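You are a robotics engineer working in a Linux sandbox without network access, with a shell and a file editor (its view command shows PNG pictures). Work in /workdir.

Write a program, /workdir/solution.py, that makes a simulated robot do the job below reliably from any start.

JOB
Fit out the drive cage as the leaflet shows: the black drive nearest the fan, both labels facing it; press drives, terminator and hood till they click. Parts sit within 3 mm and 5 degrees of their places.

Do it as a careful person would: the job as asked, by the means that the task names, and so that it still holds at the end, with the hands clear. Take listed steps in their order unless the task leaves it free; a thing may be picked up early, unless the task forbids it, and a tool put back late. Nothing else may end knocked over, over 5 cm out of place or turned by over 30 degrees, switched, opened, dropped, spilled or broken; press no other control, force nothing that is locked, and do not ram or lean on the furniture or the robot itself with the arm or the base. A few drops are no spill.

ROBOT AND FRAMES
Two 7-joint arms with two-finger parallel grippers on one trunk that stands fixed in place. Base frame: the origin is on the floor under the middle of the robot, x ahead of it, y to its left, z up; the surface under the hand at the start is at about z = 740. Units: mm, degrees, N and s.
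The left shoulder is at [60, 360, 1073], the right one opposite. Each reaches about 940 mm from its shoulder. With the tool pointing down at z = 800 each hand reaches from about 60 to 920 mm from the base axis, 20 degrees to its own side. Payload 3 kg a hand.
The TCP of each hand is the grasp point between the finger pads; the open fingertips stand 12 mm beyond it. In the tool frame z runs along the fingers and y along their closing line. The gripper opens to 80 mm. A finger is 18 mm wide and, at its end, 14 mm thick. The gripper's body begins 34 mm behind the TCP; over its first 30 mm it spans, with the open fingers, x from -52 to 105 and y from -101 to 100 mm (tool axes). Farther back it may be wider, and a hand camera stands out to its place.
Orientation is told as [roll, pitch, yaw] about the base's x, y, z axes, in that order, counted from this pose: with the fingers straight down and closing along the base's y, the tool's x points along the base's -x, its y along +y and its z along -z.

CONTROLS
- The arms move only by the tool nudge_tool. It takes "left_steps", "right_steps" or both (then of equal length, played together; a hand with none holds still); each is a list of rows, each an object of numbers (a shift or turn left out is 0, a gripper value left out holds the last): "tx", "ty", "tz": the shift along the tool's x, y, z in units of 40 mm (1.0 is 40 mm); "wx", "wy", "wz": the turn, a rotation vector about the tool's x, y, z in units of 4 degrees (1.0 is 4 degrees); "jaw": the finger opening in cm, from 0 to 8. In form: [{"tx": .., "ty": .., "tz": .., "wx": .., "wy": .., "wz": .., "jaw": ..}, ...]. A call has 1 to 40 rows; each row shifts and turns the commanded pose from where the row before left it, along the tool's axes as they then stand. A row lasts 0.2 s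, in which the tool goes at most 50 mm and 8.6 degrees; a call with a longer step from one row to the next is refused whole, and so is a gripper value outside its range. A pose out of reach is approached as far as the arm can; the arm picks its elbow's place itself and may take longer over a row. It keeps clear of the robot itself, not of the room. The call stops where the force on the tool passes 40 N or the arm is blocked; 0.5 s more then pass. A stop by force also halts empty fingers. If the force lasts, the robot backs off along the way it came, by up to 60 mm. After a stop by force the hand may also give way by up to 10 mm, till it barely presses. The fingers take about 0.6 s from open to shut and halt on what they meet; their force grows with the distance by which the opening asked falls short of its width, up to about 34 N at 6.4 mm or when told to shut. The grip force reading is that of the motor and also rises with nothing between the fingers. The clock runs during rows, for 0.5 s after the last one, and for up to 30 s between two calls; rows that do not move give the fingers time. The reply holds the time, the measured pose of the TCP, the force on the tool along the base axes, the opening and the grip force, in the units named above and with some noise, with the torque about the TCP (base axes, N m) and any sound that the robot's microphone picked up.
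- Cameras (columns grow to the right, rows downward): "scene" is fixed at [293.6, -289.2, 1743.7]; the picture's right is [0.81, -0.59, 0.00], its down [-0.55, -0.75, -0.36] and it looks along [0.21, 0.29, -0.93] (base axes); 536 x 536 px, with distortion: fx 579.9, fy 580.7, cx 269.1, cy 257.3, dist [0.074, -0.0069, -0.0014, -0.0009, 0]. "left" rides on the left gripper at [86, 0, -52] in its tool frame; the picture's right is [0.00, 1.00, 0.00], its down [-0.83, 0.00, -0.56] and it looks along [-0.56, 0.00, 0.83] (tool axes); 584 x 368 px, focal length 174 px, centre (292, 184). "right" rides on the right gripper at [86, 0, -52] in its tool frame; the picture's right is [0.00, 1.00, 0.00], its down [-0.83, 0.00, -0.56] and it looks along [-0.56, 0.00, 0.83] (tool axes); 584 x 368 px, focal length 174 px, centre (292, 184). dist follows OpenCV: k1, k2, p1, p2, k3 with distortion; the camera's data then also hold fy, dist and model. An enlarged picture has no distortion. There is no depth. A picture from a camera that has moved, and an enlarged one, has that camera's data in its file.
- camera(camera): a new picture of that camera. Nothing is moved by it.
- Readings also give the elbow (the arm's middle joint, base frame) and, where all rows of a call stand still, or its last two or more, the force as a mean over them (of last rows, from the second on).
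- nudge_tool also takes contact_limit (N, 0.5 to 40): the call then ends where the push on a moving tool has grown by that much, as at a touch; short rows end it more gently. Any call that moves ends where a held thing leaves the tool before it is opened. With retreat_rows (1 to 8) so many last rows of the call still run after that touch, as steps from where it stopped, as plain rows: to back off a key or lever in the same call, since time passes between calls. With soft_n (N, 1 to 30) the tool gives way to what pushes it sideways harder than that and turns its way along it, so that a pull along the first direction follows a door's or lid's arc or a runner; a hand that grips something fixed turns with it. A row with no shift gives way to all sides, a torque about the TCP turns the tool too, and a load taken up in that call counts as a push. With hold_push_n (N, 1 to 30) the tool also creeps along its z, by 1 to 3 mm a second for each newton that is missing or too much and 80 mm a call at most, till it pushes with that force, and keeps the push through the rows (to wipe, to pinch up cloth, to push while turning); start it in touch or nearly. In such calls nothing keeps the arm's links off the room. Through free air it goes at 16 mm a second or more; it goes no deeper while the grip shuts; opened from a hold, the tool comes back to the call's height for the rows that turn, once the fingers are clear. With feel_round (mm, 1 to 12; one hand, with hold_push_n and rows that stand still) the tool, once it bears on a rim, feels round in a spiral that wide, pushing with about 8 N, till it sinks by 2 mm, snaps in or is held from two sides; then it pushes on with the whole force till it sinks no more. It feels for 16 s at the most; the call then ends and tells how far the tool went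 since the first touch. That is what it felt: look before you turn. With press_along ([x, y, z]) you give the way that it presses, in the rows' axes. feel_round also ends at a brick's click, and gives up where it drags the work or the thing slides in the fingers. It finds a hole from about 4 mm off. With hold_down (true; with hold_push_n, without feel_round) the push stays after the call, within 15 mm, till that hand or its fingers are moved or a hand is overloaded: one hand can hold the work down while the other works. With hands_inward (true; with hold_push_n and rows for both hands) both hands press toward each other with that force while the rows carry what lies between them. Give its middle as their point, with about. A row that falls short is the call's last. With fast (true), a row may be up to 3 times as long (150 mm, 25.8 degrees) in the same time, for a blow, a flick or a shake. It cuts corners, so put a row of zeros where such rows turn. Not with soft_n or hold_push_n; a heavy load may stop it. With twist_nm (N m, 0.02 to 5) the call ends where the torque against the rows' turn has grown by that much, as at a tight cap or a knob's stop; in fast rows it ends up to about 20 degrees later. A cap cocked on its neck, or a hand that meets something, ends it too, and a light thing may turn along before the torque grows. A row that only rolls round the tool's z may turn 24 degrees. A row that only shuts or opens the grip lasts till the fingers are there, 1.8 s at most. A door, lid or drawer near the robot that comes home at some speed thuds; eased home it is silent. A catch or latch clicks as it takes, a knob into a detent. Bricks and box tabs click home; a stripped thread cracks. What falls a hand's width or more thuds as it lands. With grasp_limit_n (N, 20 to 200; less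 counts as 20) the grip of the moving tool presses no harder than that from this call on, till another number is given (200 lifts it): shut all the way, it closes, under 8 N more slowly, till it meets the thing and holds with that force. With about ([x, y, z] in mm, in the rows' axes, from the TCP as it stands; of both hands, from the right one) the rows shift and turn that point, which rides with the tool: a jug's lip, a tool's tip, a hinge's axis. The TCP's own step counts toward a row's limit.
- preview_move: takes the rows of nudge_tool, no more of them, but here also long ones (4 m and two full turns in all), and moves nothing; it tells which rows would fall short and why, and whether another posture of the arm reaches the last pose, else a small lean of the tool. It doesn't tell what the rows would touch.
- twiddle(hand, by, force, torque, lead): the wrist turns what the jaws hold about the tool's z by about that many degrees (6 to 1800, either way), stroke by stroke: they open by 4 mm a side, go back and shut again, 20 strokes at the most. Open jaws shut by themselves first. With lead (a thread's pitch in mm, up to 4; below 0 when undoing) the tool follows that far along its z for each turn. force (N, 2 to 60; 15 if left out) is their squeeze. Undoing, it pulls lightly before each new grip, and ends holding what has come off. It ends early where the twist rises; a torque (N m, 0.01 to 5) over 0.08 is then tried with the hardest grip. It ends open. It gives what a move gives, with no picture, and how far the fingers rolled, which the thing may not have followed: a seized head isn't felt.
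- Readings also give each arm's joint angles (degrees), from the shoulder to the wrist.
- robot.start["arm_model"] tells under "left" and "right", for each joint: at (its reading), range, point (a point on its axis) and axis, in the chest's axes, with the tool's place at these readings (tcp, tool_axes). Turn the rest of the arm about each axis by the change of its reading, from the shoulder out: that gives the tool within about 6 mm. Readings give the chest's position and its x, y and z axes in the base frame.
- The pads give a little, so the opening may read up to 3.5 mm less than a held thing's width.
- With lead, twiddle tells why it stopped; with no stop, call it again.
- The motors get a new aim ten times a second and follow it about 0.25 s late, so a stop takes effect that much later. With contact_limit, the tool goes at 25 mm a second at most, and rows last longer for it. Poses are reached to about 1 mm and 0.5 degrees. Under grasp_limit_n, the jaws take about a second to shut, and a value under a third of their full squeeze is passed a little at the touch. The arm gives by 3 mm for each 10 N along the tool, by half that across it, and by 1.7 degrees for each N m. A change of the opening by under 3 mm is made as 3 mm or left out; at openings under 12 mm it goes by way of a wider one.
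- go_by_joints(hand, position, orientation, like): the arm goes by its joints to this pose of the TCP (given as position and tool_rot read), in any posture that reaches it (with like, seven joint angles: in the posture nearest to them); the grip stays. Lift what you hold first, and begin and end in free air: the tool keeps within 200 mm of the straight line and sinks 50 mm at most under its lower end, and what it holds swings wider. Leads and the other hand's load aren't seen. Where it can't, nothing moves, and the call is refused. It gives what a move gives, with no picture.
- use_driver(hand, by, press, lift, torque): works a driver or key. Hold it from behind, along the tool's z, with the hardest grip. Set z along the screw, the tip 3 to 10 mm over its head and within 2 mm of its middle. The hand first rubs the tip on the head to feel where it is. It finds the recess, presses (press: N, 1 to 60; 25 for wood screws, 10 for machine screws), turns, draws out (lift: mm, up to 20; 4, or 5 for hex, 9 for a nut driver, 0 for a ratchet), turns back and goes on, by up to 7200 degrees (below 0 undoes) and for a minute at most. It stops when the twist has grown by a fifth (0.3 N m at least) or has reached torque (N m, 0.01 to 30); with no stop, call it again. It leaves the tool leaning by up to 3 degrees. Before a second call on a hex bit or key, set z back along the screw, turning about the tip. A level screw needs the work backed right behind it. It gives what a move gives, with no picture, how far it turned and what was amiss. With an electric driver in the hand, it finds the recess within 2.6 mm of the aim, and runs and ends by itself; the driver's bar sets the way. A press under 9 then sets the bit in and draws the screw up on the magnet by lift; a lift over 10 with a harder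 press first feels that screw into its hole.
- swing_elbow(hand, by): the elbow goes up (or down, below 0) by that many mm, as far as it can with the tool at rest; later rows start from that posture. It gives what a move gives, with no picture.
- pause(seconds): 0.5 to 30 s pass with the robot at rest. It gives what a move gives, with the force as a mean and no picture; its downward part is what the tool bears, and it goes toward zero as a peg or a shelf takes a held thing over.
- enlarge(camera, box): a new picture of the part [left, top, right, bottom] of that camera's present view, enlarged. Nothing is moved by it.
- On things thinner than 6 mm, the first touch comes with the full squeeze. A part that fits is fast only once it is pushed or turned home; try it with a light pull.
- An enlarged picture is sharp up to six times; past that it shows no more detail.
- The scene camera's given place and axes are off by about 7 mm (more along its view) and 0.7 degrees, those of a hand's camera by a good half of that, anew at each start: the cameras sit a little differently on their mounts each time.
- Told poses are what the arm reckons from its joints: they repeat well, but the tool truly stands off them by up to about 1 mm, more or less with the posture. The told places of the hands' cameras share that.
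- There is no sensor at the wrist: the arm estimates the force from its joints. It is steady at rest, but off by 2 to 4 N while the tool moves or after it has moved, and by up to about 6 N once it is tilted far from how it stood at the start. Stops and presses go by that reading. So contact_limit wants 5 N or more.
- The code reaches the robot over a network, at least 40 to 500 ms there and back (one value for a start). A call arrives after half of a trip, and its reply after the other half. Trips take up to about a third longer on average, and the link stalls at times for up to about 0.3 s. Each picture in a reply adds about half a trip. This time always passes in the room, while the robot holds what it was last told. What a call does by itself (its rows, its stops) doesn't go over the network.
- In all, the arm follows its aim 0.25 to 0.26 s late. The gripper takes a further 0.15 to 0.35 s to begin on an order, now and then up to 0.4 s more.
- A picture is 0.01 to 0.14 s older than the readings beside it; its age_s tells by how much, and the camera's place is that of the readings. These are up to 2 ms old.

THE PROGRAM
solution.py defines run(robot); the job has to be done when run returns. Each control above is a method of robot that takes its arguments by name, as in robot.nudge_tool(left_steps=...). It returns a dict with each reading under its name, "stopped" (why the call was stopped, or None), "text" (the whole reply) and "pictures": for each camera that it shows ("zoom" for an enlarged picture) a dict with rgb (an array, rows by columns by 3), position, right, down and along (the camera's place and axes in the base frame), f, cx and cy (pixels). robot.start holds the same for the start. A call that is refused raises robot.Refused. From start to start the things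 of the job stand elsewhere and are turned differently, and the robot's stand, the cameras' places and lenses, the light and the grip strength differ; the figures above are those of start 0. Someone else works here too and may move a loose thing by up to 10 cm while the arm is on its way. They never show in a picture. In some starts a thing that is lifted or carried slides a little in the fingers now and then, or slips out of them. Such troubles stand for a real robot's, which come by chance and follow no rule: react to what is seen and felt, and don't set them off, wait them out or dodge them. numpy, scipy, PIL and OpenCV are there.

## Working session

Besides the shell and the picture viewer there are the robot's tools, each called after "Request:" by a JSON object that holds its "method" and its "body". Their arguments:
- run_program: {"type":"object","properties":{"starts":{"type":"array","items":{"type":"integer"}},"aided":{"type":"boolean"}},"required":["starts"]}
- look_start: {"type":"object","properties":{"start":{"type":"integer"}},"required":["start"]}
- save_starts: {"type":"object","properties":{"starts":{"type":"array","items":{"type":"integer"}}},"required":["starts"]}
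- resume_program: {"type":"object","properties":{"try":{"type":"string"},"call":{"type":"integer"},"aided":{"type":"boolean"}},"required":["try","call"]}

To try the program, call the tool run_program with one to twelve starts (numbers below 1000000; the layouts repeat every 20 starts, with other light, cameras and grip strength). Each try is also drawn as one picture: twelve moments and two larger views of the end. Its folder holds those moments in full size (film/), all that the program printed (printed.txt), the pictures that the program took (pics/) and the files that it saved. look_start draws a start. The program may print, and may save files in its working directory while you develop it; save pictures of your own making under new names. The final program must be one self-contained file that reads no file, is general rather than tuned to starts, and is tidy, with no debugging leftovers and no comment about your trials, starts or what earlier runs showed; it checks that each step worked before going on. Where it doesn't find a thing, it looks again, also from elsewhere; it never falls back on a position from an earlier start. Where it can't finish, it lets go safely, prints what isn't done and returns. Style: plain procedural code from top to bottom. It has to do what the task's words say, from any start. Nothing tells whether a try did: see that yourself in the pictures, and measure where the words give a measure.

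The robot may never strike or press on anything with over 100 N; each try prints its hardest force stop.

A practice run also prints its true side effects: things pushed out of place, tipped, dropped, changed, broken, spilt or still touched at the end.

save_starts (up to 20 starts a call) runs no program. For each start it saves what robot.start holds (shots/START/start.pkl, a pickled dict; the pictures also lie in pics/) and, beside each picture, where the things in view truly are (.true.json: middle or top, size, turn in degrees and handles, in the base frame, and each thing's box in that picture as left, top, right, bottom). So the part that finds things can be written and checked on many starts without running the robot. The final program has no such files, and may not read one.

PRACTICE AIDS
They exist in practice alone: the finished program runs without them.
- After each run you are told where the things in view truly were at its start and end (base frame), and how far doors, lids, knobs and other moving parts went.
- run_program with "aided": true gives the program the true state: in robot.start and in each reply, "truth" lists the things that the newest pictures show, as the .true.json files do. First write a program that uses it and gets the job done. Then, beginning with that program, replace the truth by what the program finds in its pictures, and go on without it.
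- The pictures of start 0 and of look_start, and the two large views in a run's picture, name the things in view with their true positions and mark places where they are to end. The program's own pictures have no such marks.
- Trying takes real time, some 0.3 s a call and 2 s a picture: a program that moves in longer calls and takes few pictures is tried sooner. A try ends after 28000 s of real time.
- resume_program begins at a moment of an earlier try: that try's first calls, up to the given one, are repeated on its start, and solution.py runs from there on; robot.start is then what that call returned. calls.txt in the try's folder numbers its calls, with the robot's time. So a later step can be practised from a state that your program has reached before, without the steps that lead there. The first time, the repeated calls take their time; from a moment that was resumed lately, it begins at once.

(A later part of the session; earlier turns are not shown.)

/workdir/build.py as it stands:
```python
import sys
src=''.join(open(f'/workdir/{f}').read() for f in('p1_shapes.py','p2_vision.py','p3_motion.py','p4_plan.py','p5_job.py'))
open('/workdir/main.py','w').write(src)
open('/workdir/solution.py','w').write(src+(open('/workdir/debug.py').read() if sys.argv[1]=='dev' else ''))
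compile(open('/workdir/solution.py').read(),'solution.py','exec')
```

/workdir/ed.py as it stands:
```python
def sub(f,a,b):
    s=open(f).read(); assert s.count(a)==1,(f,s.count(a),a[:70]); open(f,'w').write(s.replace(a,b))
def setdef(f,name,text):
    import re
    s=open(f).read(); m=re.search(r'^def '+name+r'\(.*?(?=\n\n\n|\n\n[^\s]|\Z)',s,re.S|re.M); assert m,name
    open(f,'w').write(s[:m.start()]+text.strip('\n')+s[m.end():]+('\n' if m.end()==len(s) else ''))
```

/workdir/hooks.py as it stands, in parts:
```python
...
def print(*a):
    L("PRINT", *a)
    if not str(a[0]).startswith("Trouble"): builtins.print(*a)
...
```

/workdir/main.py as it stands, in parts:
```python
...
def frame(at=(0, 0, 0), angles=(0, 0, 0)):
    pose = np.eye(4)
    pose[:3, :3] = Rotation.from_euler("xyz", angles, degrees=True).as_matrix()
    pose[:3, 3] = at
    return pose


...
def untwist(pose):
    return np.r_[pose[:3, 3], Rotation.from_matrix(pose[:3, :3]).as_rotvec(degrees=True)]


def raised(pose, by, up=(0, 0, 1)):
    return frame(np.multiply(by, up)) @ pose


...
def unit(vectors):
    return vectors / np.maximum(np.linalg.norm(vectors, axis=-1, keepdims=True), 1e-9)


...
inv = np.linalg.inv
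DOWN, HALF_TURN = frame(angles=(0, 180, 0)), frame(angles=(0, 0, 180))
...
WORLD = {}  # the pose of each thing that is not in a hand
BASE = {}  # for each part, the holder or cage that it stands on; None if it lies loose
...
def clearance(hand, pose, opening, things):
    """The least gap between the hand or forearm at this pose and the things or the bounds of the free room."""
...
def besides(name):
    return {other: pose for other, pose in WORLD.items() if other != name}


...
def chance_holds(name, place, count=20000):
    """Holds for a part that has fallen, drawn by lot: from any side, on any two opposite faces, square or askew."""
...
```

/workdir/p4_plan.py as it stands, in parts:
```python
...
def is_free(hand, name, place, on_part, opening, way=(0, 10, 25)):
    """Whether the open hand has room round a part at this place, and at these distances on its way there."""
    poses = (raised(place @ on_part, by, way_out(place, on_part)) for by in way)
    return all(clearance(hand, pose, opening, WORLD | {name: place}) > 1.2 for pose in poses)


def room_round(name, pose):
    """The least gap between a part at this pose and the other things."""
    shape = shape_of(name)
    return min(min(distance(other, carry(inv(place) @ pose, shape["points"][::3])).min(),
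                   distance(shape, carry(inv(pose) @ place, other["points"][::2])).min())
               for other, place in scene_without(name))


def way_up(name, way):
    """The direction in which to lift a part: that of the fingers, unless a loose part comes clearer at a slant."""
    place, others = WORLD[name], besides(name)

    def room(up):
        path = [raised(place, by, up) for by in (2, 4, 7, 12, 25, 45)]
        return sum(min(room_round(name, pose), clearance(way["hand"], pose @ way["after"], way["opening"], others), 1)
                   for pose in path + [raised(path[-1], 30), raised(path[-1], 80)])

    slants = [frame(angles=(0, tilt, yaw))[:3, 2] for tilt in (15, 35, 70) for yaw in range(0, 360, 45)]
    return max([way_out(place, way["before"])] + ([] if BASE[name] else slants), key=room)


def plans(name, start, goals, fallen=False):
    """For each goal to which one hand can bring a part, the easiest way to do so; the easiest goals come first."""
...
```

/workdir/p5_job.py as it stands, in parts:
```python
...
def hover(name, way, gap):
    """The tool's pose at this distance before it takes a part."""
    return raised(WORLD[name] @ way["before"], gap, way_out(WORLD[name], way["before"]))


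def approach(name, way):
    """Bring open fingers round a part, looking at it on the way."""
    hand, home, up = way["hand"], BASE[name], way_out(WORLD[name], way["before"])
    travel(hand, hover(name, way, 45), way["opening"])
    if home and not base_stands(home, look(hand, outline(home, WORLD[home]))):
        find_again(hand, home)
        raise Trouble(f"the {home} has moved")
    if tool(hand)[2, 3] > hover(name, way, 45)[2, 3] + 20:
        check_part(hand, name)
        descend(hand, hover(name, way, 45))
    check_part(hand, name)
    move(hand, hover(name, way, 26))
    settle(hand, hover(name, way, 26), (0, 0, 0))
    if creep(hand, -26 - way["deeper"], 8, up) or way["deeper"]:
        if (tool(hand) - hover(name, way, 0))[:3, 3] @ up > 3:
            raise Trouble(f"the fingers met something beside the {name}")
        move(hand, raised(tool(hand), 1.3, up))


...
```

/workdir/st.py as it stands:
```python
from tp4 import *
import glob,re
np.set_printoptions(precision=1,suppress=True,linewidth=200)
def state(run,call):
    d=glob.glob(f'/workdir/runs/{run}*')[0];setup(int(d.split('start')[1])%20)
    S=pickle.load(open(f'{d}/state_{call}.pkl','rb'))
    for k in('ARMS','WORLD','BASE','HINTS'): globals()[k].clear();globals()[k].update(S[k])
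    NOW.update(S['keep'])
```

```bash
cd /workdir && python3 lg.py 030 0.0 | grep -v "^ <disc" | cut -c1-420; grep -A3 "pick ->" runs/031_start100/log.txt | grep "pick ->" | cut -c1-110
```

```text
## 030_start0 [302   801] PRINT real s 845 pics 80 clicks 1
[50] rail 1: L sink -0.3 ok
[75] rail 2: L sink 0.1 ok
[101] rail 3: L sink -0.0 ok
[129] rail 4: R sink 0.0 ok
[156] silver drive: R DROP *thud !168[ the silver drive slipped out of the fingers]
[168] silver drive: <seek silver drive@168> !192[ the silver drive was not found] GIVEUP
[192] black drive: R DROP !202[ the black drive slipped out of the fingers]
[202] black drive: <seek black drive@202> found:err [ 1.69 0.8 -1.02] tilt 90/90 at [ 773. -196. 752.] zrow [-0. 1. 0.01] NOWAY dragged <seek black drive@229> found:err [ 1.52 1.04 -1.2 ] tilt 89/90 at [ 754. -205. 752.] zrow [0. 1. 0.01] NOWAY !240[ no arm can bring the black drive to its place] GIVEUP
[240] hood: R DROP !254[ the hood slipped out of the fingers]
[254] hood: <seek hood@254> found:err [ 0.79 0.06 -0.22] tilt 2/2 at [ 534. -238. 776.] zrow [0.04 0. 1. ] R sink 1.4pppp *snappppp z0.22 ok
## 030_start1 [452   925] PRINT real s 1058 pics 122 clicks 2
[58] rail 1: L sink -0.9 ok
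[79] rail 2: L sink -0.3 ok
[100] rail 3: L sink -0.3 ok
[126] rail 4: R sink -0.3 ok
[148] silver drive: R DROP !159[ the silver drive slipped out of the fingers]
[159] silver drive: <seek silver drive@159> found:err [ 0.66 1.06 -0.12] tilt 0/0 at [ 742. -289. 828.] zrow [ 0. -0. 1.] R sink 1.5ppppp *snappppp z-0.04 ok
[196] black drive: R DROP *thud !207[ the black drive slipped out of the fingers]
[207] black drive: <seek black drive@207> found:err [ 0.46 0.95 -0.4 ] tilt 0/0 at [ 683. -301. 828.] zrow [-0. 0. 1.] R sink 1.4ppppp *snappppp z-0.1 ok
[248] hood: R DROP !265[ the hood slipped out of the fingers]
[265] hood: <seek hood@265> found:err [-0.21 0.38 -0.35] tilt 180/180 at [ 507. -249. 767.] zrow [ 0. -0. -1.] {c11.8 w3 sk[0,0,-3] [24,66] None} L sink 1.6p <seek hood@307> found:err [-1.4 -0.38 0.01] tilt 90/90 at [652. 446. 802.] zrow [-1. -0. -0.] {c6.4 w12 sk[0,0,0] [50,40] 'cage'} L <discover cage@331> !340[ the cage was not found] <put_back left@340> sink 0.2p
[355] hood: <seek hood@355> found:err [-0.85 -0.05 0.31] tilt 90/90 at [652. 445. 802.] zrow [-1. -0. -0.] {c6.4 w12 sk[0,0,0] [50,40] 'cage'} L <discover cage@379> !388[ the cage was not found] <put_back left@388> sink -0.0p
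[401] hood: <seek hood@401> found:err [-1.27 -0.01 -0.33] tilt 90/90 at [653. 444. 802.] zrow [ 1. 0. -0.] {c6.4 w12 sk[-0,0,-0] [50,40] 'cage'} L <discover cage@425> !435[ the cage was not found] <put_back left@435> sink 0.1p GIVEUP
## 030_start2 [468  1376] PRINT real s 1514 pics 122 clicks 1
[64] rail 1: L sink -0.2 ok
[87] rail 2: L sink -0.6 ok
[111] rail 3: R sink 0.2 ok
[136] rail 4: R sink 0.1 ok
[161] silver drive: R DROP *thud !172[ the silver drive slipped out of the fingers]
[172] silver drive: <seek silver drive@172> found:err [ 0.83 -0.77 0.57] tilt 73/73 at [ 689. -214. 784.] zrow [ 0.08 -0.95 0.29] NOWAY dragged <seek silver drive@195> found:err [ 0.51 -0.87 -0.54] tilt 88/89 at [ 691. -213. 771.] zrow [ 0.19 -0.98 0.03] NOWAY dragged <seek silver drive@217> found:err [ 0.9 -0.12 -0.31] tilt 96/96 at [ 670. -210. 773.] zrow [ 0.02 -0.99 -0.1 ] NOWAY dragged <seek silver drive@237> fo
[321] black drive: R DROP *thud !335[ the black drive slipped out of the fingers]
[335] black drive: <seek black drive@335> found:err [ 0.36 -0.47 -0.63] tilt 90/90 at [ 794. -339. 780.] zrow [ 0.59 -0.81 0. ] {c10.0 w26 sk[-17,0,0] [54,1] None} !357[ the fingers met something beside the black drive] GIVEUP
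[357] hood: R DROP !373[ the hood slipped out of the fingers]
[373] hood: <seek hood@373> found:err [-0.12 0.34 0.7 ] tilt 92/92 at [ 731. -210. 801.] zrow [-0.11 -0.99 -0.04] {c15.7 w34 sk[0,0,0] [42,55] None} R sink 0.7p <seek hood@414> found:err [-0.32 -0.32 -0.14] tilt 90/90 at [619. 332. 802.] zrow [ 1. 0. -0.] {c7.3 w12 sk[-0,0,-0] [50,40] 'cage'} L sink 1.2pppppp *snappppp z-0.19 ok
## 030_start3 [311   644] PRINT real s 724 pics 83 clicks 1
[54] rail 1: L sink -0.3 ok
[75] rail 2: L sink -0.5 ok
[102] rail 3: L sink 0.4 ok
[127] rail 4: L sink -0.2 ok
[151] silver drive: R DROP *thud !164[ the silver drive slipped out of the fingers]
[164] silver drive: <seek silver drive@164> found:err [-0.14 -1.65 -0.14] tilt 111/112 at [ 842. -193. 783.] zrow [ 0.03 -0.93 -0.37] NOWAY dragged <seek silver drive@203> !224[ the silver drive was not found] GIVEUP
[224] black drive: !!235[stopped in row 15 (right hand): the held thing left the tool; the commanded pose is now the measured one ] !235[ the black drive slipped out of the fingers]
[235] black drive: <seek black drive@235> found:err [-0.1 -1.3 0.71] tilt 0/0 at [ 714. -207. 829.] zrow [0. 0. 1.] R DROP *thud !253[ the black drive slipped out of the fingers] GIVEUP
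[253] hood: R DROP !269[ the hood slipped out of the fingers]
[269] hood: <seek hood@269> found:err [-0.21 -1.05 -0.18] tilt 0/0 at [689. 13. 905.] zrow [-0. -0. 1.] L sink 1.1pppp *snappppp z-0.2 ok
## 030_start5 [189   432] PRINT real s 754 pics 55 clicks 0
[60] rail 1: L sink -0.2 ok
[81] rail 2: L sink 125.2 sink -0.0 ok
[111] rail 3: R sink -0.4 ok
[138] rail 4: R sink -0.6 ok
[160] silver drive: R DROP !171[ the silver drive slipped out of the fingers]
[171] silver drive: <seek silver drive@171> found:err [-0.35 0.74 -0.08] tilt 58/58 at [748. -70. 927.] zrow [ 0.73 -0.42 0.54] NOWAY !187[ no arm can bring the silver drive to its place] GIVEUP
[187] black drive: NOWAY !187[ no arm can bring the black drive to its place]
[187] black drive: NOWAY !187[ no arm can bring the black drive to its place] GIVEUP
[187] hood: NOWAY !187[ no arm can bring the hood to its place]
[187] hood: NOWAY !187[ no arm can bring the hood to its place]
[187] hood: NOWAY !187[ no arm can bring the hood to its place]
[187] hood: NOWAY !187[ no arm can bring the hood to its place] GIVEUP
## 030_start7 [352   945] PRINT real s 1116 pics 106 clicks 0
[65] rail 1: L sink 0.3 ok
[89] rail 2: L sink -0.3 ok
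[112] rail 3: L sink 0.2 ok
[135] rail 4: L sink 0.3 ok
[157] silver drive: R DROP *thud !171[ the silver drive slipped out of the fingers]
[171] silver drive: <seek silver drive@171> !194[ the silver drive was not found] GIVEUP
[194] black drive: R DROP *thud !207[ the black drive slipped out of the fingers]
[207] black drive: <seek black drive@207> found:err [-0.05 -0.79 -1.38] tilt 94/94 at [ 504. -151. 770.] zrow [-0.25 0.97 -0.06] NOWAY dragged <seek black drive@226> found:err [ 0.04 -0.95 -1.42] tilt 99/99 at [ 488. -133. 774.] zrow [-0.19 0.97 -0.15] NOWAY dragged <seek black drive@247> !286[ the black drive was not found] GIVEUP
[286] hood: R DROP *thud !302[ the hood slipped out of the fingers]
[302] hood: <seek hood@302> found:err [-0.3 -0.71 -0.23] tilt 24/24 at [ 542. -162. 799.] zrow [-0.4 -0.04 0.92] {c26.7 w34 sk[18,0,-30] [74,53] None} !330[ the fingers missed the hood]
[330] hood: <seek hood@330> found:err [-0.1 -1.13 -0.55] tilt 26/27 at [ 554. -150. 800.] zrow [0.44 0.03 0.9 ] NOWAY !343[ no arm can bring the hood to its place]
[343] hood: <seek hood@343> found:err [-0.09 -1.23 -0.47] tilt 26/27 at [ 554. -150. 801.] zrow [0.44 0.03 0.9 ] NOWAY !351[ no arm can bring the hood to its place] GIVEUP
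[ 61   107]   pick -> ('left', 'w', 3.1, 'F', [-0.4, 0.9, 0.1], array([ -2.  ,  -0.39, 140.9 ,   0.  ,  -0.01,
[ 86   162]   pick -> ('left', 'w', 3.1, 'F', [-0.1, 0.8, -0.4], array([ -2.  ,   0.54, 141.19,   0.  ,   0.1 
[113   214]   pick -> ('left', 'w', 3.1, 'F', [-0.4, 1.4, -1.4], array([ -2.  ,   1.09, 140.31,   0.  ,  -0.09
[139   273]   pick -> ('right', 'w', 3.1, 'F', [-2.7, -1.2, 0.2], array([ -2.  ,   0.43, 141.29,   0.  ,   0.0
[162   322]   pick -> ('right', 'w', 25.9, 'F', [-0.7, -0.3, -6.1], array([  0.31,   0.  , 140.9 ,   0.  ,   0
[198   392]   pick -> ('right', 'w', 25.9, 'F', [-1.7, 0.5, -5.0], array([  0.35,   0.  , 141.46,   0.  ,   0.
[232   462]   pick -> ('right', 'w', 29.7, 'F', [-3.0, -0.1, -2.8], array([-0.  , -0.04, 95.96,  0.  , -0.16, 
[260   520]   pick -> ('right', 'w', 29.4, 'F', [-2.6, -0.6, -2.1], array([ 0.  ,  0.19, 95.45,  0.  ,  0.1 , 
[290   580]   pick -> ('right', 'w', 47.6, 'F', [-1.1, -1.4, -2.7], array([ -1.43,   0.  ,  20.09,   0.  ,  -0
[321   650]   pick -> ('left', 'w', 47.6, 'F', [-0.5, -0.4, -0.6], array([  0.26,  -0.  ,  19.42,   0.  ,  -0.
[364   733]   pick -> ('right', 'w', 12.9, 'F', [-1.5, -0.5, -3.5], array([ -0.25,   0.  ,  49.12,   0.  ,   0
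```

```bash
cd /workdir && export OMP_NUM_THREADS=1; cat > w2.py <<'EOF'
from st import *
import main,sys,time
def st(p): return np.r_[p[:3,3],Rotation.from_matrix(p[:3,:3]).as_euler('xyz',degrees=True)]
for run,call,name in eval(sys.argv[1]):
    state(run,call);t=time.time();P=WORLD[name]
    H=np.concatenate([chance_holds(name,P) for _ in range(40)])
    print(run,call,name,len(H),round(time.time()-t),'s',flush=True)
    res=[]
    for h in H[np.argsort(H['penalty'])][:400]:
        a=clearance('left',P@h['before'],h['opening'],WORLD)
        b=clearance('left',P@h['before'],round(h['width']),besides(name)) if a>-3 else -9
        res.append((min(a,b+.7),a,b,h))
    res.sort(key=lambda r:-r[0])
    for m,a,b,h in res[:4]: print('   %.1f %.1f'%(a,b),'w',round(h['width']),'pen %.1f'%h['penalty'],'skew',untwist(inv(h['after'])@h['before'])[3:],st(h['after']@DOWN))
EOF
(python3 w2.py "[('032_start10',344,'rail 4'),('032_start10',476,'rail 4'),('032_start14',362,'rail 2'),('032_start15',293,'rail 3')]" > o1.txt 2>&1 &) ; python3 w2.py "[('032_start17',238,'rail 3'),('032_start17',298,'rail 4'),('032_start17',392,'rail 4'),('032_start21',140,'rail 2')]" > o2.txt 2>&1; sleep 10; cat o1.txt o2.txt
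```

```text
032_start10 344 rail 4 1933 9 s
   -0.5 -0.1 w 8 pen 6.6 skew [ 0. -0.  0.] [  0.  -17.  126.1   0.   48.  -90. ]
   -0.9 -0.2 w 8 pen 6.6 skew [ 0. -0.  0.] [  0.  -16.5 126.8   0.   41.2 -90. ]
   -1.2 0.8 w 4 pen 6.1 skew [0. 0. 0.] [ -2.  -18.7 142.5   0.   58.2 -90. ]
   -1.3 -0.9 w 8 pen 6.3 skew [ 0. -0.  0.] [  0.  -22.9 110.2   0.  -15.5  90. ]
032_start10 476 rail 4 2131 9 s
   -0.6 -1.1 w 8 pen 5.9 skew [0. 0. 0.] [  0.  -20.2 113.1   0.  -21.9  90. ]
   -0.7 -1.2 w 8 pen 6.0 skew [0. 0. 0.] [  0.  -17.3 117.4   0.   -1.7 -90. ]
   -0.7 -1.3 w 8 pen 6.4 skew [0. 0. 0.] [  0.  -15.6 117.5   0.   -6.6 -90. ]
   -0.8 -1.1 w 8 pen 5.9 skew [0. 0. 0.] [  0.  -20.3 112.6   0.  -24.6  90. ]
032_start14 362 rail 2 231 9 s
   3.2 2.3 w 27 pen 9.4 skew [-0.7  0.  -2.6] [-14.5   0.  138.6   0.   50.6 180. ]
   2.5 1.9 w 27 pen 9.5 skew [ 0. -0.  0.] [-14.2   0.  138.5   0.   49.6 180. ]
   2.4 1.7 w 27 pen 9.5 skew [ 0.  -0.  -1.5] [-13.4   0.  143.7   0.  -46.3   0. ]
   2.5 1.7 w 27 pen 9.3 skew [-0.   0.  -0.9] [-13.7   0.  138.7   0.   51.5 180. ]
032_start15 293 rail 3 156 10 s
   -0.8 -1.1 w 4 pen 5.0 skew [ 0. -0.  0.] [ -2.    5.8 142.2   0.   25.6  90. ]
   -0.6 -1.5 w 4 pen 6.0 skew [-11.7   0.    0. ] [ -2.    5.  143.8   0.   33.1  90. ]
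   -1.0 -1.3 w 4 pen 5.1 skew [-3.1  0.   0. ] [ -2.    2.7 143.    0.   30.4  90. ]
   -1.1 -1.5 w 4 pen 4.9 skew [0. 0. 0.] [ -2.    3.7 140.9   0.  -31.9 -90. ]
032_start17 238 rail 3 4902 9 s
   -2.7 -3.7 w 4 pen 5.2 skew [0. 0. 0.] [ -2.   -2.8 143.9   0.   48.3  90. ]
   -2.6 -3.7 w 4 pen 5.1 skew [ 0. -0.  0.] [ -2.   -6.  143.8   0.  -11.6  90. ]
   -2.9 -3.9 w 4 pen 5.2 skew [-2.  0.  0.] [ -2.    0.9 143.5   0.   60.4  90. ]
   -2.6 -3.9 w 4 pen 5.1 skew [ 0. -0.  0.] [ -2.   -6.3 143.6   0.  -11.8  90. ]
032_start17 298 rail 4 287 10 s
   -1.4 -2.4 w 33 pen 7.6 skew [-5.8  0.  -0. ] [-11.    0.  125.8   0.   39.3 180. ]
   -2.8 -2.6 w 4 pen 6.1 skew [  0.   -0.  -11.3] [ -2.    6.  143.2   0.  -12.1  90. ]
   -2.8 -3.2 w 33 pen 9.0 skew [0. 0. 0.] [-13.4   0.  122.3   0.  -32.9   0. ]
   -3.0 -2.2 w 27 pen 8.1 skew [-8.3  0.   0. ] [ -9.8   0.  142.7   0.  -31.3   0. ]
032_start17 392 rail 4 89 9 s
   -1.8 -1.8 w 8 pen 8.5 skew [ -4.   -0.  -13.9] [  0.  -22.3  36.6   0.   64.4 -90. ]
   -4.5 -9.0 w 27 pen 9.5 skew [-15.7  -0.   -0. ] [  3.5   0.  143.6   0.   18.1   0. ]
   -5.7 -9.0 w 4 pen 9.5 skew [0. 0. 0.] [ -2.   22.2 141.9   0.  -29.2 -90. ]
   -5.8 -9.0 w 4 pen 10.9 skew [  9.4  -0.  -10.8] [ -2.   22.4 142.7   0.   32.8  90. ]
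032_start21 140 rail 2 1661 10 s
   1.3 1.4 w 33 pen 6.1 skew [0. 0. 0.] [ -8.1   0.  128.8   0.   50.3 180. ]
   1.3 2.3 w 33 pen 6.1 skew [0. 0. 0.] [ -9.2   0.  127.7   0.   53.3 180. ]
   1.2 1.3 w 33 pen 6.2 skew [ 0. -0.  0.] [ -6.8   0.  130.2   0.   35.7 180. ]
   1.1 1.6 w 33 pen 6.1 skew [0. 0. 0.] [ -7.5   0.  127.9   0.   50.  180. ]
```

```bash
cd /workdir && export OMP_NUM_THREADS=1; cat > e11.py <<'EOF'
from ed import *
setdef('p4_plan.py','way_out','''
def way_out(pose):
    """The steepest direction in which open fingers can leave what lies between them."""
    return unit((0, 0, 1) - pose[:3, 1] * pose[2, 1])
''')
sub('p4_plan.py','''    poses = (raised(place @ on_part, by, way_out(place, on_part)) for by in way)''','''    poses = (raised(place @ on_part, by, way_out(place @ on_part)) for by in way)''')
setdef('p4_plan.py','way_up','''
def way_up(name, way):
    """The direction in which to lift a part: straight up, unless a loose part comes clearer at a slant."""
    place, others = WORLD[name], besides(name)

    def room(up):
        path = [raised(place, by, up) for by in (2, 4, 7, 12, 25, 45)]
        return sum(min(room_round(name, pose), clearance(way["hand"], pose @ way["after"], way["opening"], others), 1)
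                   for pose in path + [raised(path[-1], 30), raised(path[-1], 80)])

    slants = [frame(angles=(0, tilt, yaw))[:3, 2] for tilt in (15, 35, 70) for yaw in range(0, 360, 45)]
    slants += [place[:3, 2]] * (place[2, 2] > .7)
    return max([np.array([0, 0, 1.])] + ([] if BASE[name] else slants), key=room)
''')
sub('p4_plan.py','* (place[2, 2] > .7)','* int(place[2, 2] > .7)')
sub('p5_job.py','gap, way_out(WORLD[name], way["before"]))','gap, way_out(WORLD[name] @ way["before"]))')
sub('p5_job.py','BASE[name], way_out(WORLD[name], way["before"])','BASE[name], way_out(WORLD[name] @ way["before"])')
EOF
python3 e11.py; python3 build.py dev; grep -n "way_out" p*.py | cut -c1-100; (python3 w1.py "[('032_start14',362,'rail 2'),('032_start14',256,'rail 3'),('032_start17',298,'rail 4')]" > o1.txt 2>&1 &) ; python3 w1.py "[('032_start21',140,'rail 2'),('032_start10',86,'rail 1'),('032_start21',90,'rail 1')]" > o2.txt 2>&1; sleep 25; cat o1.txt o2.txt
```

```text
p4_plan.py:370:def way_out(pose):
p4_plan.py:377:    poses = (raised(place @ on_part, by, way_out(place @ on_part)) for by in way)
p5_job.py:20:    return raised(WORLD[name] @ way["before"], gap, way_out(WORLD[name] @ way["before"]
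p5_job.py:25:    hand, home, up = way["hand"], BASE[name], way_out(WORLD[name] @ way["before"])
032_start14 362 rail 2 foot [-41.7  -1.4  13.6] top [ 46.7  -1.4 129.8] x [ 0.8  0.  -0.6]
     left 9.7 w 27 skew [ 0. -0.  0.] on [-11.5   0.  142.2   0.   41.  180. ] rail holder up [0.0, 0.26, 0.97] 11 s
032_start14 256 rail 3 foot [ 80.8 -89.2   7.2] top [ 34.5 -88.7 145.7] x [ 0.9 -0.   0.3]
     right 0.9 w 4 skew [0. 0. 0.] on [ -2.   0. 141.   0.  -0. -90.] cage up [-0.57, 0.0, 0.82] 1 s
032_start17 298 rail 4 foot [29.4 28.2 25. ] top [-46.6 -20.  139.9] x [-0.9  0.2 -0.5]
032_start21 140 rail 2 foot [-120.4  -25.9    0.7] top [-60.3 -23.8 133.7] x [ 0.9  0.  -0.4]
     left 10.6 w 33 skew [ 0. -0.  0.] on [-11.5   0.  130.5   0.  -25.3   0. ] rail holder up [-0.66, 0.66, 0.34] 10 s
032_start10 86 rail 1 foot [-75.7 -33.5   7.4] top [-64.6 -33.6 153. ] x [ 1.   0.  -0.1]
     left 6.0 w 33 skew [-0.2  0.  -0. ] on [ -8.9   0.  115.2   0.   -4.1   0. ] rail holder up [0.0, 0.57, 0.82] 4 s
032_start21 90 rail 1 foot [-112.8   19.8    1.3] top [-64.6  35.3 138.3] x [ 0.9  0.3 -0.3]
     left 13.2 w 33 skew [ 3.1  0.  24.8] on [ -1.1   0.  114.1   0.  -37.8   0. ] rail holder up [0.41, 0.41, 0.82] 3 s
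```

```bash
cd /workdir && echo "rng.choice(RAILS,2,replace=False).tolist()" > DROPS && cat ONLY && python3 build.py dev
```

```text
RAILS
```

Request:
{"method": "run_program", "body": {"starts": [112,113,114,115,116,117,118,119,120,121,122,123], "aided": true}}

```text
start 112: the program ran to its end; ended at 838 s after 258 calls; force stops 0; side effects: none; picture: runs/033_start112/film.png
truly, at the start (base frame, mm): drive cage middle [712.0, -91.0, 812.0], turned 119.0 degrees; guide rail middle [718.0, 266.0, 823.0], turned 88.0 degrees; guide rail middle [716.0, 214.0, 823.0], turned 88.0 degrees; guide rail middle [714.0, 162.0, 823.0], turned -92.0 degrees; guide rail middle [712.0, 110.0, 823.0], turned -92.0 degrees; fan cassette middle [629.0, 243.0, 801.0], turned -92.0 degrees; dust filter middle [625.0, 139.0, 801.0], turned -92.0 degrees; silver disk drive middle [743.0, -316.0, 828.0], turned -87.0 degrees; black disk drive middle [683.0, -319.0, 828.0], turned -87.0 degrees; terminator middle [623.0, -423.0, 771.0], turned -87.0 degrees; cage hood middle [559.0, -319.0, 777.0], turned 161.0 degrees; rail holder middle [677.0, 189.0, 762.0], turned -92.0 degrees; drive holder middle [660.0, -350.0, 765.0], turned -87.0 degrees
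truly, at the end (base frame, mm): drive cage middle [712.0, -91.0, 812.0], turned 119.0 degrees; guide rail middle [693.0, -71.0, 833.0], turned 119.0 degrees; guide rail middle [649.0, -95.0, 833.0], turned 119.0 degrees; guide rail middle [874.0, -105.0, 744.0], turned -156.0 degrees; guide rail middle [691.0, -155.0, 826.0], turned -69.0 degrees; fan cassette middle [629.0, 243.0, 801.0], turned -92.0 degrees; dust filter middle [625.0, 139.0, 801.0], turned -92.0 degrees; silver disk drive middle [743.0, -316.0, 828.0], turned -87.0 degrees; black disk drive middle [683.0, -319.0, 828.0], turned -87.0 degrees; terminator middle [623.0, -423.0, 771.0], turned -87.0 degrees; cage hood middle [559.0, -319.0, 777.0], turned 161.0 degrees
The cage is fitted out.
real s 1540 pics 82 clicks 0

start 113: the program ran to its end; ended at 455 s after 207 calls; force stops 0; side effects: none; picture: runs/033_start113/film.png
truly, at the start (base frame, mm): drive cage middle [585.0, 55.0, 812.0], turned 94.0 degrees; guide rail middle [587.0, 417.0, 823.0], turned 78.0 degrees; guide rail middle [577.0, 366.0, 823.0], turned 78.0 degrees; guide rail middle [566.0, 315.0, 823.0], turned -102.0 degrees; guide rail middle [555.0, 264.0, 823.0], turned -102.0 degrees; fan cassette middle [496.0, 409.0, 801.0], turned -102.0 degrees; dust filter middle [475.0, 307.0, 801.0], turned -102.0 degrees; silver disk drive middle [653.0, -173.0, 828.0], turned -85.0 degrees; black disk drive middle [593.0, -179.0, 828.0], turned -85.0 degrees; terminator middle [539.0, -287.0, 771.0], turned -85.0 degrees; cage hood middle [446.0, -193.0, 777.0], turned -118.0 degrees; drive holder middle [572.0, -211.0, 765.0], turned -85.0 degrees; rail holder middle [534.0, 348.0, 762.0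], turned -102.0 degrees; drive cage leaflet middle [923.0, 117.0, 873.0], turned -100.0 degrees
truly, at the end (base frame, mm): drive cage middle [585.0, 55.0, 812.0], turned 94.0 degrees; guide rail middle [594.0, 210.0, 764.0], turned -100.0 degrees; guide rail middle [534.0, -25.0, 833.0], turned -86.0 degrees; guide rail middle [576.0, 81.0, 833.0], turned 94.0 degrees; guide rail middle [526.0, 77.0, 833.0], turned 94.0 degrees; fan cassette middle [496.0, 409.0, 801.0], turned -102.0 degrees; dust filter middle [475.0, 307.0, 801.0], turned -102.0 degrees; silver disk drive middle [653.0, -173.0, 828.0], turned -85.0 degrees; black disk drive middle [593.0, -179.0, 828.0], turned -85.0 degrees; terminator middle [539.0, -287.0, 771.0], turned -85.0 degrees; cage hood middle [446.0, -193.0, 777.0], turned -118.0 degrees; drive holder middle [572.0, -211.0, 765.0], turned -85.0 degrees
The cage is fitted out.
real s 589 pics 66 clicks 0

start 114: the program ran to its end; ended at 1144 s after 389 calls; force stops 0; side effects: none; picture: runs/033_start114/film.png
truly, at the start (base frame, mm): drive cage middle [579.0, -59.0, 812.0], turned 164.0 degrees; guide rail middle [587.0, 270.0, 823.0], turned 88.0 degrees; guide rail middle [586.0, 218.0, 823.0], turned 88.0 degrees; guide rail middle [584.0, 166.0, 823.0], turned -92.0 degrees; guide rail middle [583.0, 114.0, 823.0], turned -92.0 degrees; fan cassette middle [499.0, 246.0, 801.0], turned -92.0 degrees; dust filter middle [496.0, 142.0, 801.0], turned -92.0 degrees; silver disk drive middle [650.0, -324.0, 828.0], turned -88.0 degrees; black disk drive middle [591.0, -326.0, 828.0], turned -88.0 degrees; terminator middle [530.0, -430.0, 771.0], turned -88.0 degrees; cage hood middle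 [445.0, -301.0, 774.0], turned 53.0 degrees; rail holder middle [547.0, 193.0, 762.0], turned -92.0 degrees; drive holder middle [568.0, -357.0, 765.0], turned -88.0 degrees
truly, at the end (base frame, mm): drive cage middle [579.0, -59.0, 812.0], turned 164.0 degrees; guide rail middle [551.0, -59.0, 833.0], turned 164.0 degrees; guide rail middle [537.0, -106.0, 833.0], turned 164.0 degrees; guide rail middle [602.0, -111.0, 825.0], turned -106.0 degrees; guide rail middle [637.0, -36.0, 858.0], turned -41.0 degrees; fan cassette middle [499.0, 246.0, 801.0], turned -92.0 degrees; dust filter middle [496.0, 142.0, 801.0], turned -92.0 degrees; silver disk drive middle [606.0, -393.0, 828.0], turned -71.0 degrees; black disk drive middle [549.0, -411.0, 828.0], turned -72.0 degrees; terminator middle [520.0, -529.0, 771.0], turned -72.0 degrees; cage hood middle [395.0, -387.0, 773.0], turned 32.0 degrees; drive holder middle [535.0, -448.0, 765.0], turned -72.0 degrees
The cage is fitted out.
real s 1410 pics 115 clicks 0

start 115: the program ran to its end; ended at 87 s after 56 calls; force stops 0; side effects: none; picture: runs/033_start115/film.png
truly, at the start (base frame, mm): drive cage middle [590.0, 29.0, 812.0], turned -19.0 degrees; guide rail middle [617.0, 360.0, 823.0], turned 70.0 degrees; guide rail middle [599.0, 311.0, 823.0], turned 70.0 degrees; guide rail middle [581.0, 262.0, 823.0], turned -110.0 degrees; guide rail middle [563.0, 213.0, 823.0], turned -110.0 degrees; fan cassette middle [563.0, 369.0, 801.0], turned 78.0 degrees; dust filter middle [490.0, 268.0, 801.0], turned -110.0 degrees; silver disk drive middle [660.0, -206.0, 828.0], turned -83.0 degrees; black disk drive middle [600.0, -212.0, 828.0], turned -83.0 degrees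; terminator middle [548.0, -321.0, 771.0], turned -83.0 degrees; cage hood middle [511.0, -223.0, 777.0], turned -83.0 degrees; drive holder middle [580.0, -245.0, 765.0], turned -83.0 degrees; rail holder middle [555.0, 300.0, 762.0], turned -110.0 degrees; drive cage leaflet middle [903.0, -36.0, 873.0], turned -80.0 degrees
truly, at the end (base frame, mm): drive cage middle [590.0, 29.0, 812.0], turned -19.0 degrees; guide rail middle [617.0, 360.0, 823.0], turned 70.0 degrees; guide rail middle [599.0, 311.0, 823.0], turned 70.0 degrees; guide rail middle [581.0, 262.0, 823.0], turned -110.0 degrees; guide rail middle [563.0, 213.0, 823.0], turned -110.0 degrees; fan cassette middle [563.0, 369.0, 801.0], turned 78.0 degrees; dust filter middle [490.0, 268.0, 801.0], turned -110.0 degrees; silver disk drive middle [660.0, -206.0, 828.0], turned -83.0 degrees; black disk drive middle [600.0, -212.0, 828.0], turned -83.0 degrees; terminator middle [548.0, -321.0, 771.0], turned -83.0 degrees; cage hood middle [511.0, -223.0, 777.0], turned -83.0 degrees; rail holder middle [555.0, 300.0, 762.0], turned -110.0 degrees; drive holder middle [580.0, -245.0, 765.0], turned -83.0 degrees
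<string>:19: RuntimeWarning: invalid value encountered in arccos
k)
             ~^^^^^^^^^
  File "solution.py", line 1517, in install
    way, target = next_leg(name, ("cage", seat))
                  ~~~~~~~~^^^^^^^^^^^^^^^^^^^^^^
  File "solution.py", line 1636, in g
    if after: L(" ", fname, "->", after(r, *a, **k))
                                  ~~~~~^^^^^^^^^^^^
  File "<string>", line 19, in <lambda>
ValueError: cannot convert float NaN to integer

real s 108 pics 26 clicks 0

start 116: the program ran to its end; ended at 608 s after 268 calls; force stops 0; side effects: none; picture: runs/033_start116/film.png
truly, at the start (base frame, mm): drive cage middle [559.0, -38.0, 812.0], turned 122.0 degrees; guide rail middle [557.0, 310.0, 823.0], turned 87.0 degrees; guide rail middle [555.0, 258.0, 823.0], turned 87.0 degrees; guide rail middle [553.0, 206.0, 823.0], turned -93.0 degrees; guide rail middle [550.0, 154.0, 823.0], turned -93.0 degrees; fan cassette middle [468.0, 288.0, 801.0], turned -93.0 degrees; dust filter middle [463.0, 184.0, 801.0], turned -93.0 degrees; silver disk drive middle [605.0, -269.0, 828.0], turned -85.0 degrees; black disk drive middle [545.0, -274.0, 828.0], turned -85.0 degrees; terminator middle [491.0, -382.0, 771.0], turned -85.0 degrees; cage hood middle [455.0, -283.0, 777.0], turned -85.0 degrees; drive holder middle [524.0, -306.0, 765.0], turned -85.0 degrees; rail holder middle [516.0, 234.0, 762.0], turned -93.0 degrees
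truly, at the end (base frame, mm): drive cage middle [559.0, -38.0, 812.0], turned 122.0 degrees; guide rail middle [594.0, -107.0, 833.0], turned -58.0 degrees; guide rail middle [552.0, -134.0, 833.0], turned -58.0 degrees; guide rail middle [539.0, -20.0, 833.0], turned 122.0 degrees; guide rail middle [497.0, -46.0, 833.0], turned 122.0 degrees; fan cassette middle [468.0, 288.0, 801.0], turned -93.0 degrees; dust filter middle [463.0, 184.0, 801.0], turned -93.0 degrees; silver disk drive middle [605.0, -269.0, 828.0], turned -85.0 degrees; black disk drive middle [545.0, -274.0, 828.0], turned -85.0 degrees; terminator middle [491.0, -382.0, 771.0], turned -85.0 degrees; cage hood middle [455.0, -283.0, 777.0], turned -85.0 degrees; drive holder middle [524.0, -306.0, 765.0], turned -85.0 degrees
The cage is fitted out.
real s 809 pics 69 clicks 0

start 117: the program ran to its end; ended at 950 s after 357 calls; force stops 0; side effects: none; picture: runs/033_start117/film.png
truly, at the start (base frame, mm): drive cage middle [541.0, -72.0, 812.0], turned -98.0 degrees; guide rail middle [540.0, 270.0, 823.0], turned 88.0 degrees; guide rail middle [538.0, 218.0, 823.0], turned 88.0 degrees; guide rail middle [536.0, 166.0, 823.0], turned -92.0 degrees; guide rail middle [534.0, 114.0, 823.0], turned -92.0 degrees; fan cassette middle [451.0, 247.0, 801.0], turned -92.0 degrees; dust filter middle [447.0, 143.0, 801.0], turned -92.0 degrees; silver disk drive middle [618.0, -339.0, 828.0], turned -93.0 degrees; black disk drive middle [558.0, -335.0, 828.0], turned -93.0 degrees; terminator middle [489.0, -434.0, 771.0], turned -93.0 degrees; cage hood middle [436.0, -280.0, 775.0], turned 179.0 degrees; drive holder middle [532.0, -364.0, 765.0],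 turned -93.0 degrees; rail holder middle [499.0, 193.0, 762.0], turned -92.0 degrees; drive cage leaflet middle [851.0, -72.0, 873.0], turned -81.0 degrees
truly, at the end (base frame, mm): drive cage middle [541.0, -72.0, 812.0], turned -98.0 degrees; guide rail middle [559.0, 2.0, 833.0], turned 82.0 degrees; guide rail middle [608.0, -5.0, 833.0], turned 82.0 degrees; guide rail middle [548.0, -45.0, 811.0], turned -101.0 degrees; guide rail middle [593.0, -107.0, 833.0], turned -98.0 degrees; fan cassette middle [451.0, 247.0, 801.0], turned -92.0 degrees; dust filter middle [447.0, 143.0, 801.0], turned -92.0 degrees; silver disk drive middle [618.0, -339.0, 828.0], turned -93.0 degrees; black disk drive middle [558.0, -335.0, 828.0], turned -93.0 degrees; terminator middle [489.0, -434.0, 771.0], turned -93.0 degrees; cage hood middle [436.0, -280.0, 775.0], turned 179.0 degrees; drive holder middle [532.0, -364.0, 765.0], turned -93.0 degrees
The cage is fitted out.
real s 1266 pics 103 clicks 0

start 118: the program ran to its end; ended at 336 s after 177 calls; force stops 0; side effects: none; picture: runs/033_start118/film.png
truly, at the start (base frame, mm): drive cage middle [612.0, -25.0, 812.0], turned 156.0 degrees; guide rail middle [584.0, 311.0, 823.0], turned 81.0 degrees; guide rail middle [576.0, 260.0, 823.0], turned 81.0 degrees; guide rail middle [568.0, 209.0, 823.0], turned -99.0 degrees; guide rail middle [560.0, 157.0, 823.0], turned -99.0 degrees; fan cassette middle [493.0, 299.0, 801.0], turned -99.0 degrees; dust filter middle [477.0, 197.0, 801.0], turned -99.0 degrees; silver disk drive middle [664.0, -271.0, 828.0], turned -91.0 degrees; black disk drive middle [604.0, -270.0, 828.0], turned -91.0 degrees; terminator middle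 [538.0, -371.0, 771.0], turned -91.0 degrees; cage hood middle [446.0, -278.0, 776.0], turned -97.0 degrees; rail holder middle [535.0, 240.0, 762.0], turned -99.0 degrees; drive holder middle [580.0, -300.0, 765.0], turned -91.0 degrees
truly, at the end (base frame, mm): drive cage middle [612.0, -25.0, 812.0], turned 156.0 degrees; guide rail middle [679.0, -62.0, 833.0], turned -24.0 degrees; guide rail middle [585.0, -20.0, 833.0], turned 155.0 degrees; guide rail middle [564.0, -65.0, 833.0], turned 155.0 degrees; guide rail middle [658.0, -108.0, 833.0], turned -24.0 degrees; fan cassette middle [493.0, 299.0, 801.0], turned -99.0 degrees; dust filter middle [477.0, 197.0, 801.0], turned -99.0 degrees; silver disk drive middle [664.0, -271.0, 828.0], turned -91.0 degrees; black disk drive middle [604.0, -270.0, 828.0], turned -91.0 degrees; terminator middle [538.0, -371.0, 771.0], turned -91.0 degrees; cage hood middle [446.0, -278.0, 776.0], turned -97.0 degrees; drive holder middle [580.0, -300.0, 765.0], turned -91.0 degrees
The cage is fitted out.
real s 422 pics 56 clicks 0

start 119: the program ran to its end; ended at 499 s after 251 calls; force stops 0; side effects: none; picture: runs/033_start119/film.png
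truly, at the start (base frame, mm): drive cage middle [698.0, -92.0, 812.0], turned 104.0 degrees; guide rail middle [693.0, 267.0, 823.0], turned 77.0 degrees; guide rail middle [682.0, 217.0, 823.0], turned 77.0 degrees; guide rail middle [670.0, 166.0, 823.0], turned -103.0 degrees; guide rail middle [659.0, 115.0, 823.0], turned -103.0 degrees; fan cassette middle [602.0, 262.0, 801.0], turned -103.0 degrees; dust filter middle [579.0, 160.0, 801.0], turned -103.0 degrees; silver disk drive middle [741.0, -323.0, 828.0], turned -94.0 degrees; black disk drive middle [681.0, -318.0, 828.0], turned -94.0 degrees; terminator middle [610.0, -415.0, 771.0], turned -94.0 degrees; cage hood middle [552.0, -322.0, 777.0], turned -173.0 degrees; rail holder middle [639.0, 200.0, 762.0], turned -103.0 degrees; drive holder middle [655.0, -346.0, 765.0], turned -94.0 degrees
truly, at the end (base frame, mm): drive cage middle [698.0, -92.0, 812.0], turned 104.0 degrees; guide rail middle [685.0, -68.0, 833.0], turned 104.0 degrees; guide rail middle [636.0, -80.0, 833.0], turned 104.0 degrees; guide rail middle [661.0, -180.0, 833.0], turned -76.0 degrees; guide rail middle [709.0, -168.0, 833.0], turned -76.0 degrees; fan cassette middle [602.0, 262.0, 801.0], turned -103.0 degrees; dust filter middle [579.0, 160.0, 801.0], turned -103.0 degrees; silver disk drive middle [741.0, -323.0, 828.0], turned -94.0 degrees; black disk drive middle [681.0, -318.0, 828.0], turned -94.0 degrees; terminator middle [610.0, -415.0, 771.0], turned -94.0 degrees; cage hood middle [552.0, -322.0, 777.0], turned -173.0 degrees
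The cage is fitted out.
real s 581 pics 71 clicks 0

start 120: the program ran to its end; ended at 955 s after 448 calls; force stops 0; side effects: none; picture: runs/033_start120/film.png
truly, at the start (base frame, mm): drive cage middle [627.0, -92.0, 812.0], turned 69.0 degrees; guide rail middle [594.0, 268.0, 823.0], turned 91.0 degrees; guide rail middle [595.0, 216.0, 823.0], turned 91.0 degrees; guide rail middle [596.0, 164.0, 823.0], turned -89.0 degrees; guide rail middle [597.0, 112.0, 823.0], turned -89.0 degrees; fan cassette middle [507.0, 240.0, 801.0], turned -89.0 degrees; dust filter middle [509.0, 136.0, 801.0], turned -89.0 degrees; silver disk drive middle [657.0, -335.0, 828.0], turned -93.0 degrees; black disk drive middle [598.0, -331.0, 828.0], turned -93.0 degrees; terminator middle [528.0, -429.0, 771.0], turned -93.0 degrees; cage hood middle [508.0, -326.0, 777.0], turned -93.0 degrees; rail holder middle [558.0, 189.0, 762.0], turned -89.0 degrees; drive holder middle [572.0, -360.0, 765.0], turned -93.0 degrees; drive cage leaflet middle [898.0, 25.0, 873.0], turned -92.0 degrees
truly, at the end (base frame, mm): drive cage middle [631.0, -96.0, 812.0], turned 66.0 degrees; guide rail middle [548.0, -143.0, 833.0], turned -113.0 degrees; guide rail middle [635.0, -69.0, 833.0], turned 67.0 degrees; guide rail middle [589.0, -49.0, 833.0], turned 66.0 degrees; guide rail middle [594.0, -164.0, 833.0], turned -113.0 degrees; fan cassette middle [507.0, 240.0, 801.0], turned -89.0 degrees; dust filter middle [509.0, 136.0, 801.0], turned -89.0 degrees; silver disk drive middle [657.0, -335.0, 828.0], turned -93.0 degrees; black disk drive middle [598.0, -331.0, 828.0], turned -93.0 degrees; terminator middle [528.0, -429.0, 771.0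], turned -93.0 degrees; cage hood middle [508.0, -326.0, 777.0], turned -93.0 degrees; drive holder middle [572.0, -360.0, 765.0], turned -93.0 degrees
The cage is fitted out.
real s 1112 pics 102 clicks 0

start 121: the program ran to its end; ended at 571 s after 227 calls; force stops 0; side effects: none; picture: runs/033_start121/film.png
truly, at the start (base frame, mm): drive cage middle [674.0, -81.0, 812.0], turned -91.0 degrees; guide rail middle [714.0, 266.0, 823.0], turned 83.0 degrees; guide rail middle [708.0, 215.0, 823.0], turned 83.0 degrees; guide rail middle [701.0, 163.0, 823.0], turned -97.0 degrees; guide rail middle [695.0, 112.0, 823.0], turned -97.0 degrees; fan cassette middle [623.0, 251.0, 801.0], turned -97.0 degrees; dust filter middle [611.0, 148.0, 801.0], turned -97.0 degrees; silver disk drive middle [742.0, -290.0, 828.0], turned -79.0 degrees; black disk drive middle [683.0, -302.0, 828.0], turned -79.0 degrees; terminator middle [640.0, -415.0, 771.0], turned -79.0 degrees; cage hood middle [557.0, -288.0, 775.0], turned -79.0 degrees; drive holder middle [665.0, -336.0, 765.0], turned -79.0 degrees; rail holder middle [667.0, 194.0, 762.0], turned -97.0 degrees
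truly, at the end (base frame, mm): drive cage middle [674.0, -81.0, 812.0], turned -91.0 degrees; guide rail middle [733.0, -6.0, 833.0], turned 89.0 degrees; guide rail middle [683.0, -5.0, 833.0], turned 89.0 degrees; guide rail middle [679.0, -60.0, 816.0], turned -58.0 degrees; guide rail middle [731.0, -109.0, 833.0], turned -91.0 degrees; fan cassette middle [623.0, 251.0, 801.0], turned -97.0 degrees; dust filter middle [611.0, 148.0, 801.0], turned -97.0 degrees; silver disk drive middle [742.0, -290.0, 828.0], turned -79.0 degrees; black disk drive middle [683.0, -302.0, 828.0], turned -79.0 degrees; terminator middle [640.0, -415.0, 771.0], turned -79.0 degrees; cage hood middle [557.0, -288.0, 775.0], turned -79.0 degrees
The cage is fitted out.
real s 932 pics 68 clicks 0

start 122: the program ran to its end; ended at 607 s after 280 calls; force stops 0; side effects: none; picture: runs/033_start122/film.png
truly, at the start (base frame, mm): drive cage middle [693.0, -99.0, 812.0], turned -84.0 degrees; guide rail middle [708.0, 218.0, 823.0], turned 90.0 degrees; guide rail middle [708.0, 166.0, 823.0], turned 90.0 degrees; guide rail middle [708.0, 114.0, 823.0], turned -90.0 degrees; guide rail middle [708.0, 62.0, 823.0], turned -90.0 degrees; fan cassette middle [620.0, 192.0, 801.0], turned -90.0 degrees; dust filter middle [620.0, 88.0, 801.0], turned -90.0 degrees; silver disk drive middle [740.0, -354.0, 828.0], turned -97.0 degrees; black disk drive middle [681.0, -346.0, 828.0], turned -97.0 degrees; terminator middle [605.0, -440.0, 771.0], turned -97.0 degrees; cage hood middle [536.0, -333.0, 777.0], turned 72.0 degrees; rail holder middle [670.0, 140.0, 762.0], turned -90.0 degrees; drive holder middle [653.0, -373.0, 765.0], turned -97.0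 degrees
truly, at the end (base frame, mm): drive cage middle [693.0, -99.0, 812.0], turned -84.0 degrees; guide rail middle [742.0, -17.0, 833.0], turned 96.0 degrees; guide rail middle [692.0, -22.0, 833.0], turned 96.0 degrees; guide rail middle [703.0, -124.0, 833.0], turned -84.0 degrees; guide rail middle [753.0, -119.0, 833.0], turned -84.0 degrees; fan cassette middle [620.0, 192.0, 801.0], turned -90.0 degrees; dust filter middle [620.0, 88.0, 801.0], turned -90.0 degrees; silver disk drive middle [740.0, -354.0, 828.0], turned -97.0 degrees; black disk drive middle [681.0, -346.0, 828.0], turned -97.0 degrees; terminator middle [605.0, -440.0, 771.0], turned -97.0 degrees; cage hood middle [536.0, -333.0, 777.0], turned 72.0 degrees
The cage is fitted out.
real s 713 pics 75 clicks 0

start 123: the program ran to its end; ended at 658 s after 263 calls; force stops 0; side effects: none; picture: runs/033_start123/film.png
truly, at the start (base frame, mm): drive cage middle [727.0, 29.0, 812.0], turned 74.0 degrees; guide rail middle [708.0, 368.0, 823.0], turned 90.0 degrees; guide rail middle [708.0, 316.0, 823.0], turned 90.0 degrees; guide rail middle [708.0, 264.0, 823.0], turned -90.0 degrees; guide rail middle [708.0, 212.0, 823.0], turned -90.0 degrees; fan cassette middle [620.0, 342.0, 801.0], turned -90.0 degrees; dust filter middle [620.0, 238.0, 801.0], turned -90.0 degrees; silver disk drive middle [774.0, -200.0, 828.0], turned -85.0 degrees; black disk drive middle [714.0, -206.0, 828.0], turned -85.0 degrees; terminator middle [660.0, -314.0, 771.0], turned -85.0 degrees; cage hood middle [625.0, -214.0, 777.0], turned -85.0 degrees; drive holder middle [693.0, -238.0, 765.0], turned -85.0 degrees; rail holder middle [670.0, 290.0, 762.0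], turned -90.0 degrees
truly, at the end (base frame, mm): drive cage middle [727.0, 29.0, 812.0], turned 74.0 degrees; guide rail middle [679.0, 71.0, 833.0], turned 74.0 degrees; guide rail middle [728.0, 57.0, 833.0], turned 74.0 degrees; guide rail middle [651.0, -29.0, 833.0], turned -106.0 degrees; guide rail middle [672.0, 3.0, 823.0], turned -100.0 degrees; fan cassette middle [620.0, 342.0, 801.0], turned -90.0 degrees; dust filter middle [620.0, 238.0, 801.0], turned -90.0 degrees; silver disk drive middle [774.0, -200.0, 828.0], turned -85.0 degrees; black disk drive middle [714.0, -206.0, 828.0], turned -85.0 degrees; terminator middle [660.0, -314.0, 771.0], turned -85.0 degrees; cage hood middle [625.0, -214.0, 777.0], turned -85.0 degrees
The cage is fitted out.
real s 1041 pics 74 clicks 0
```

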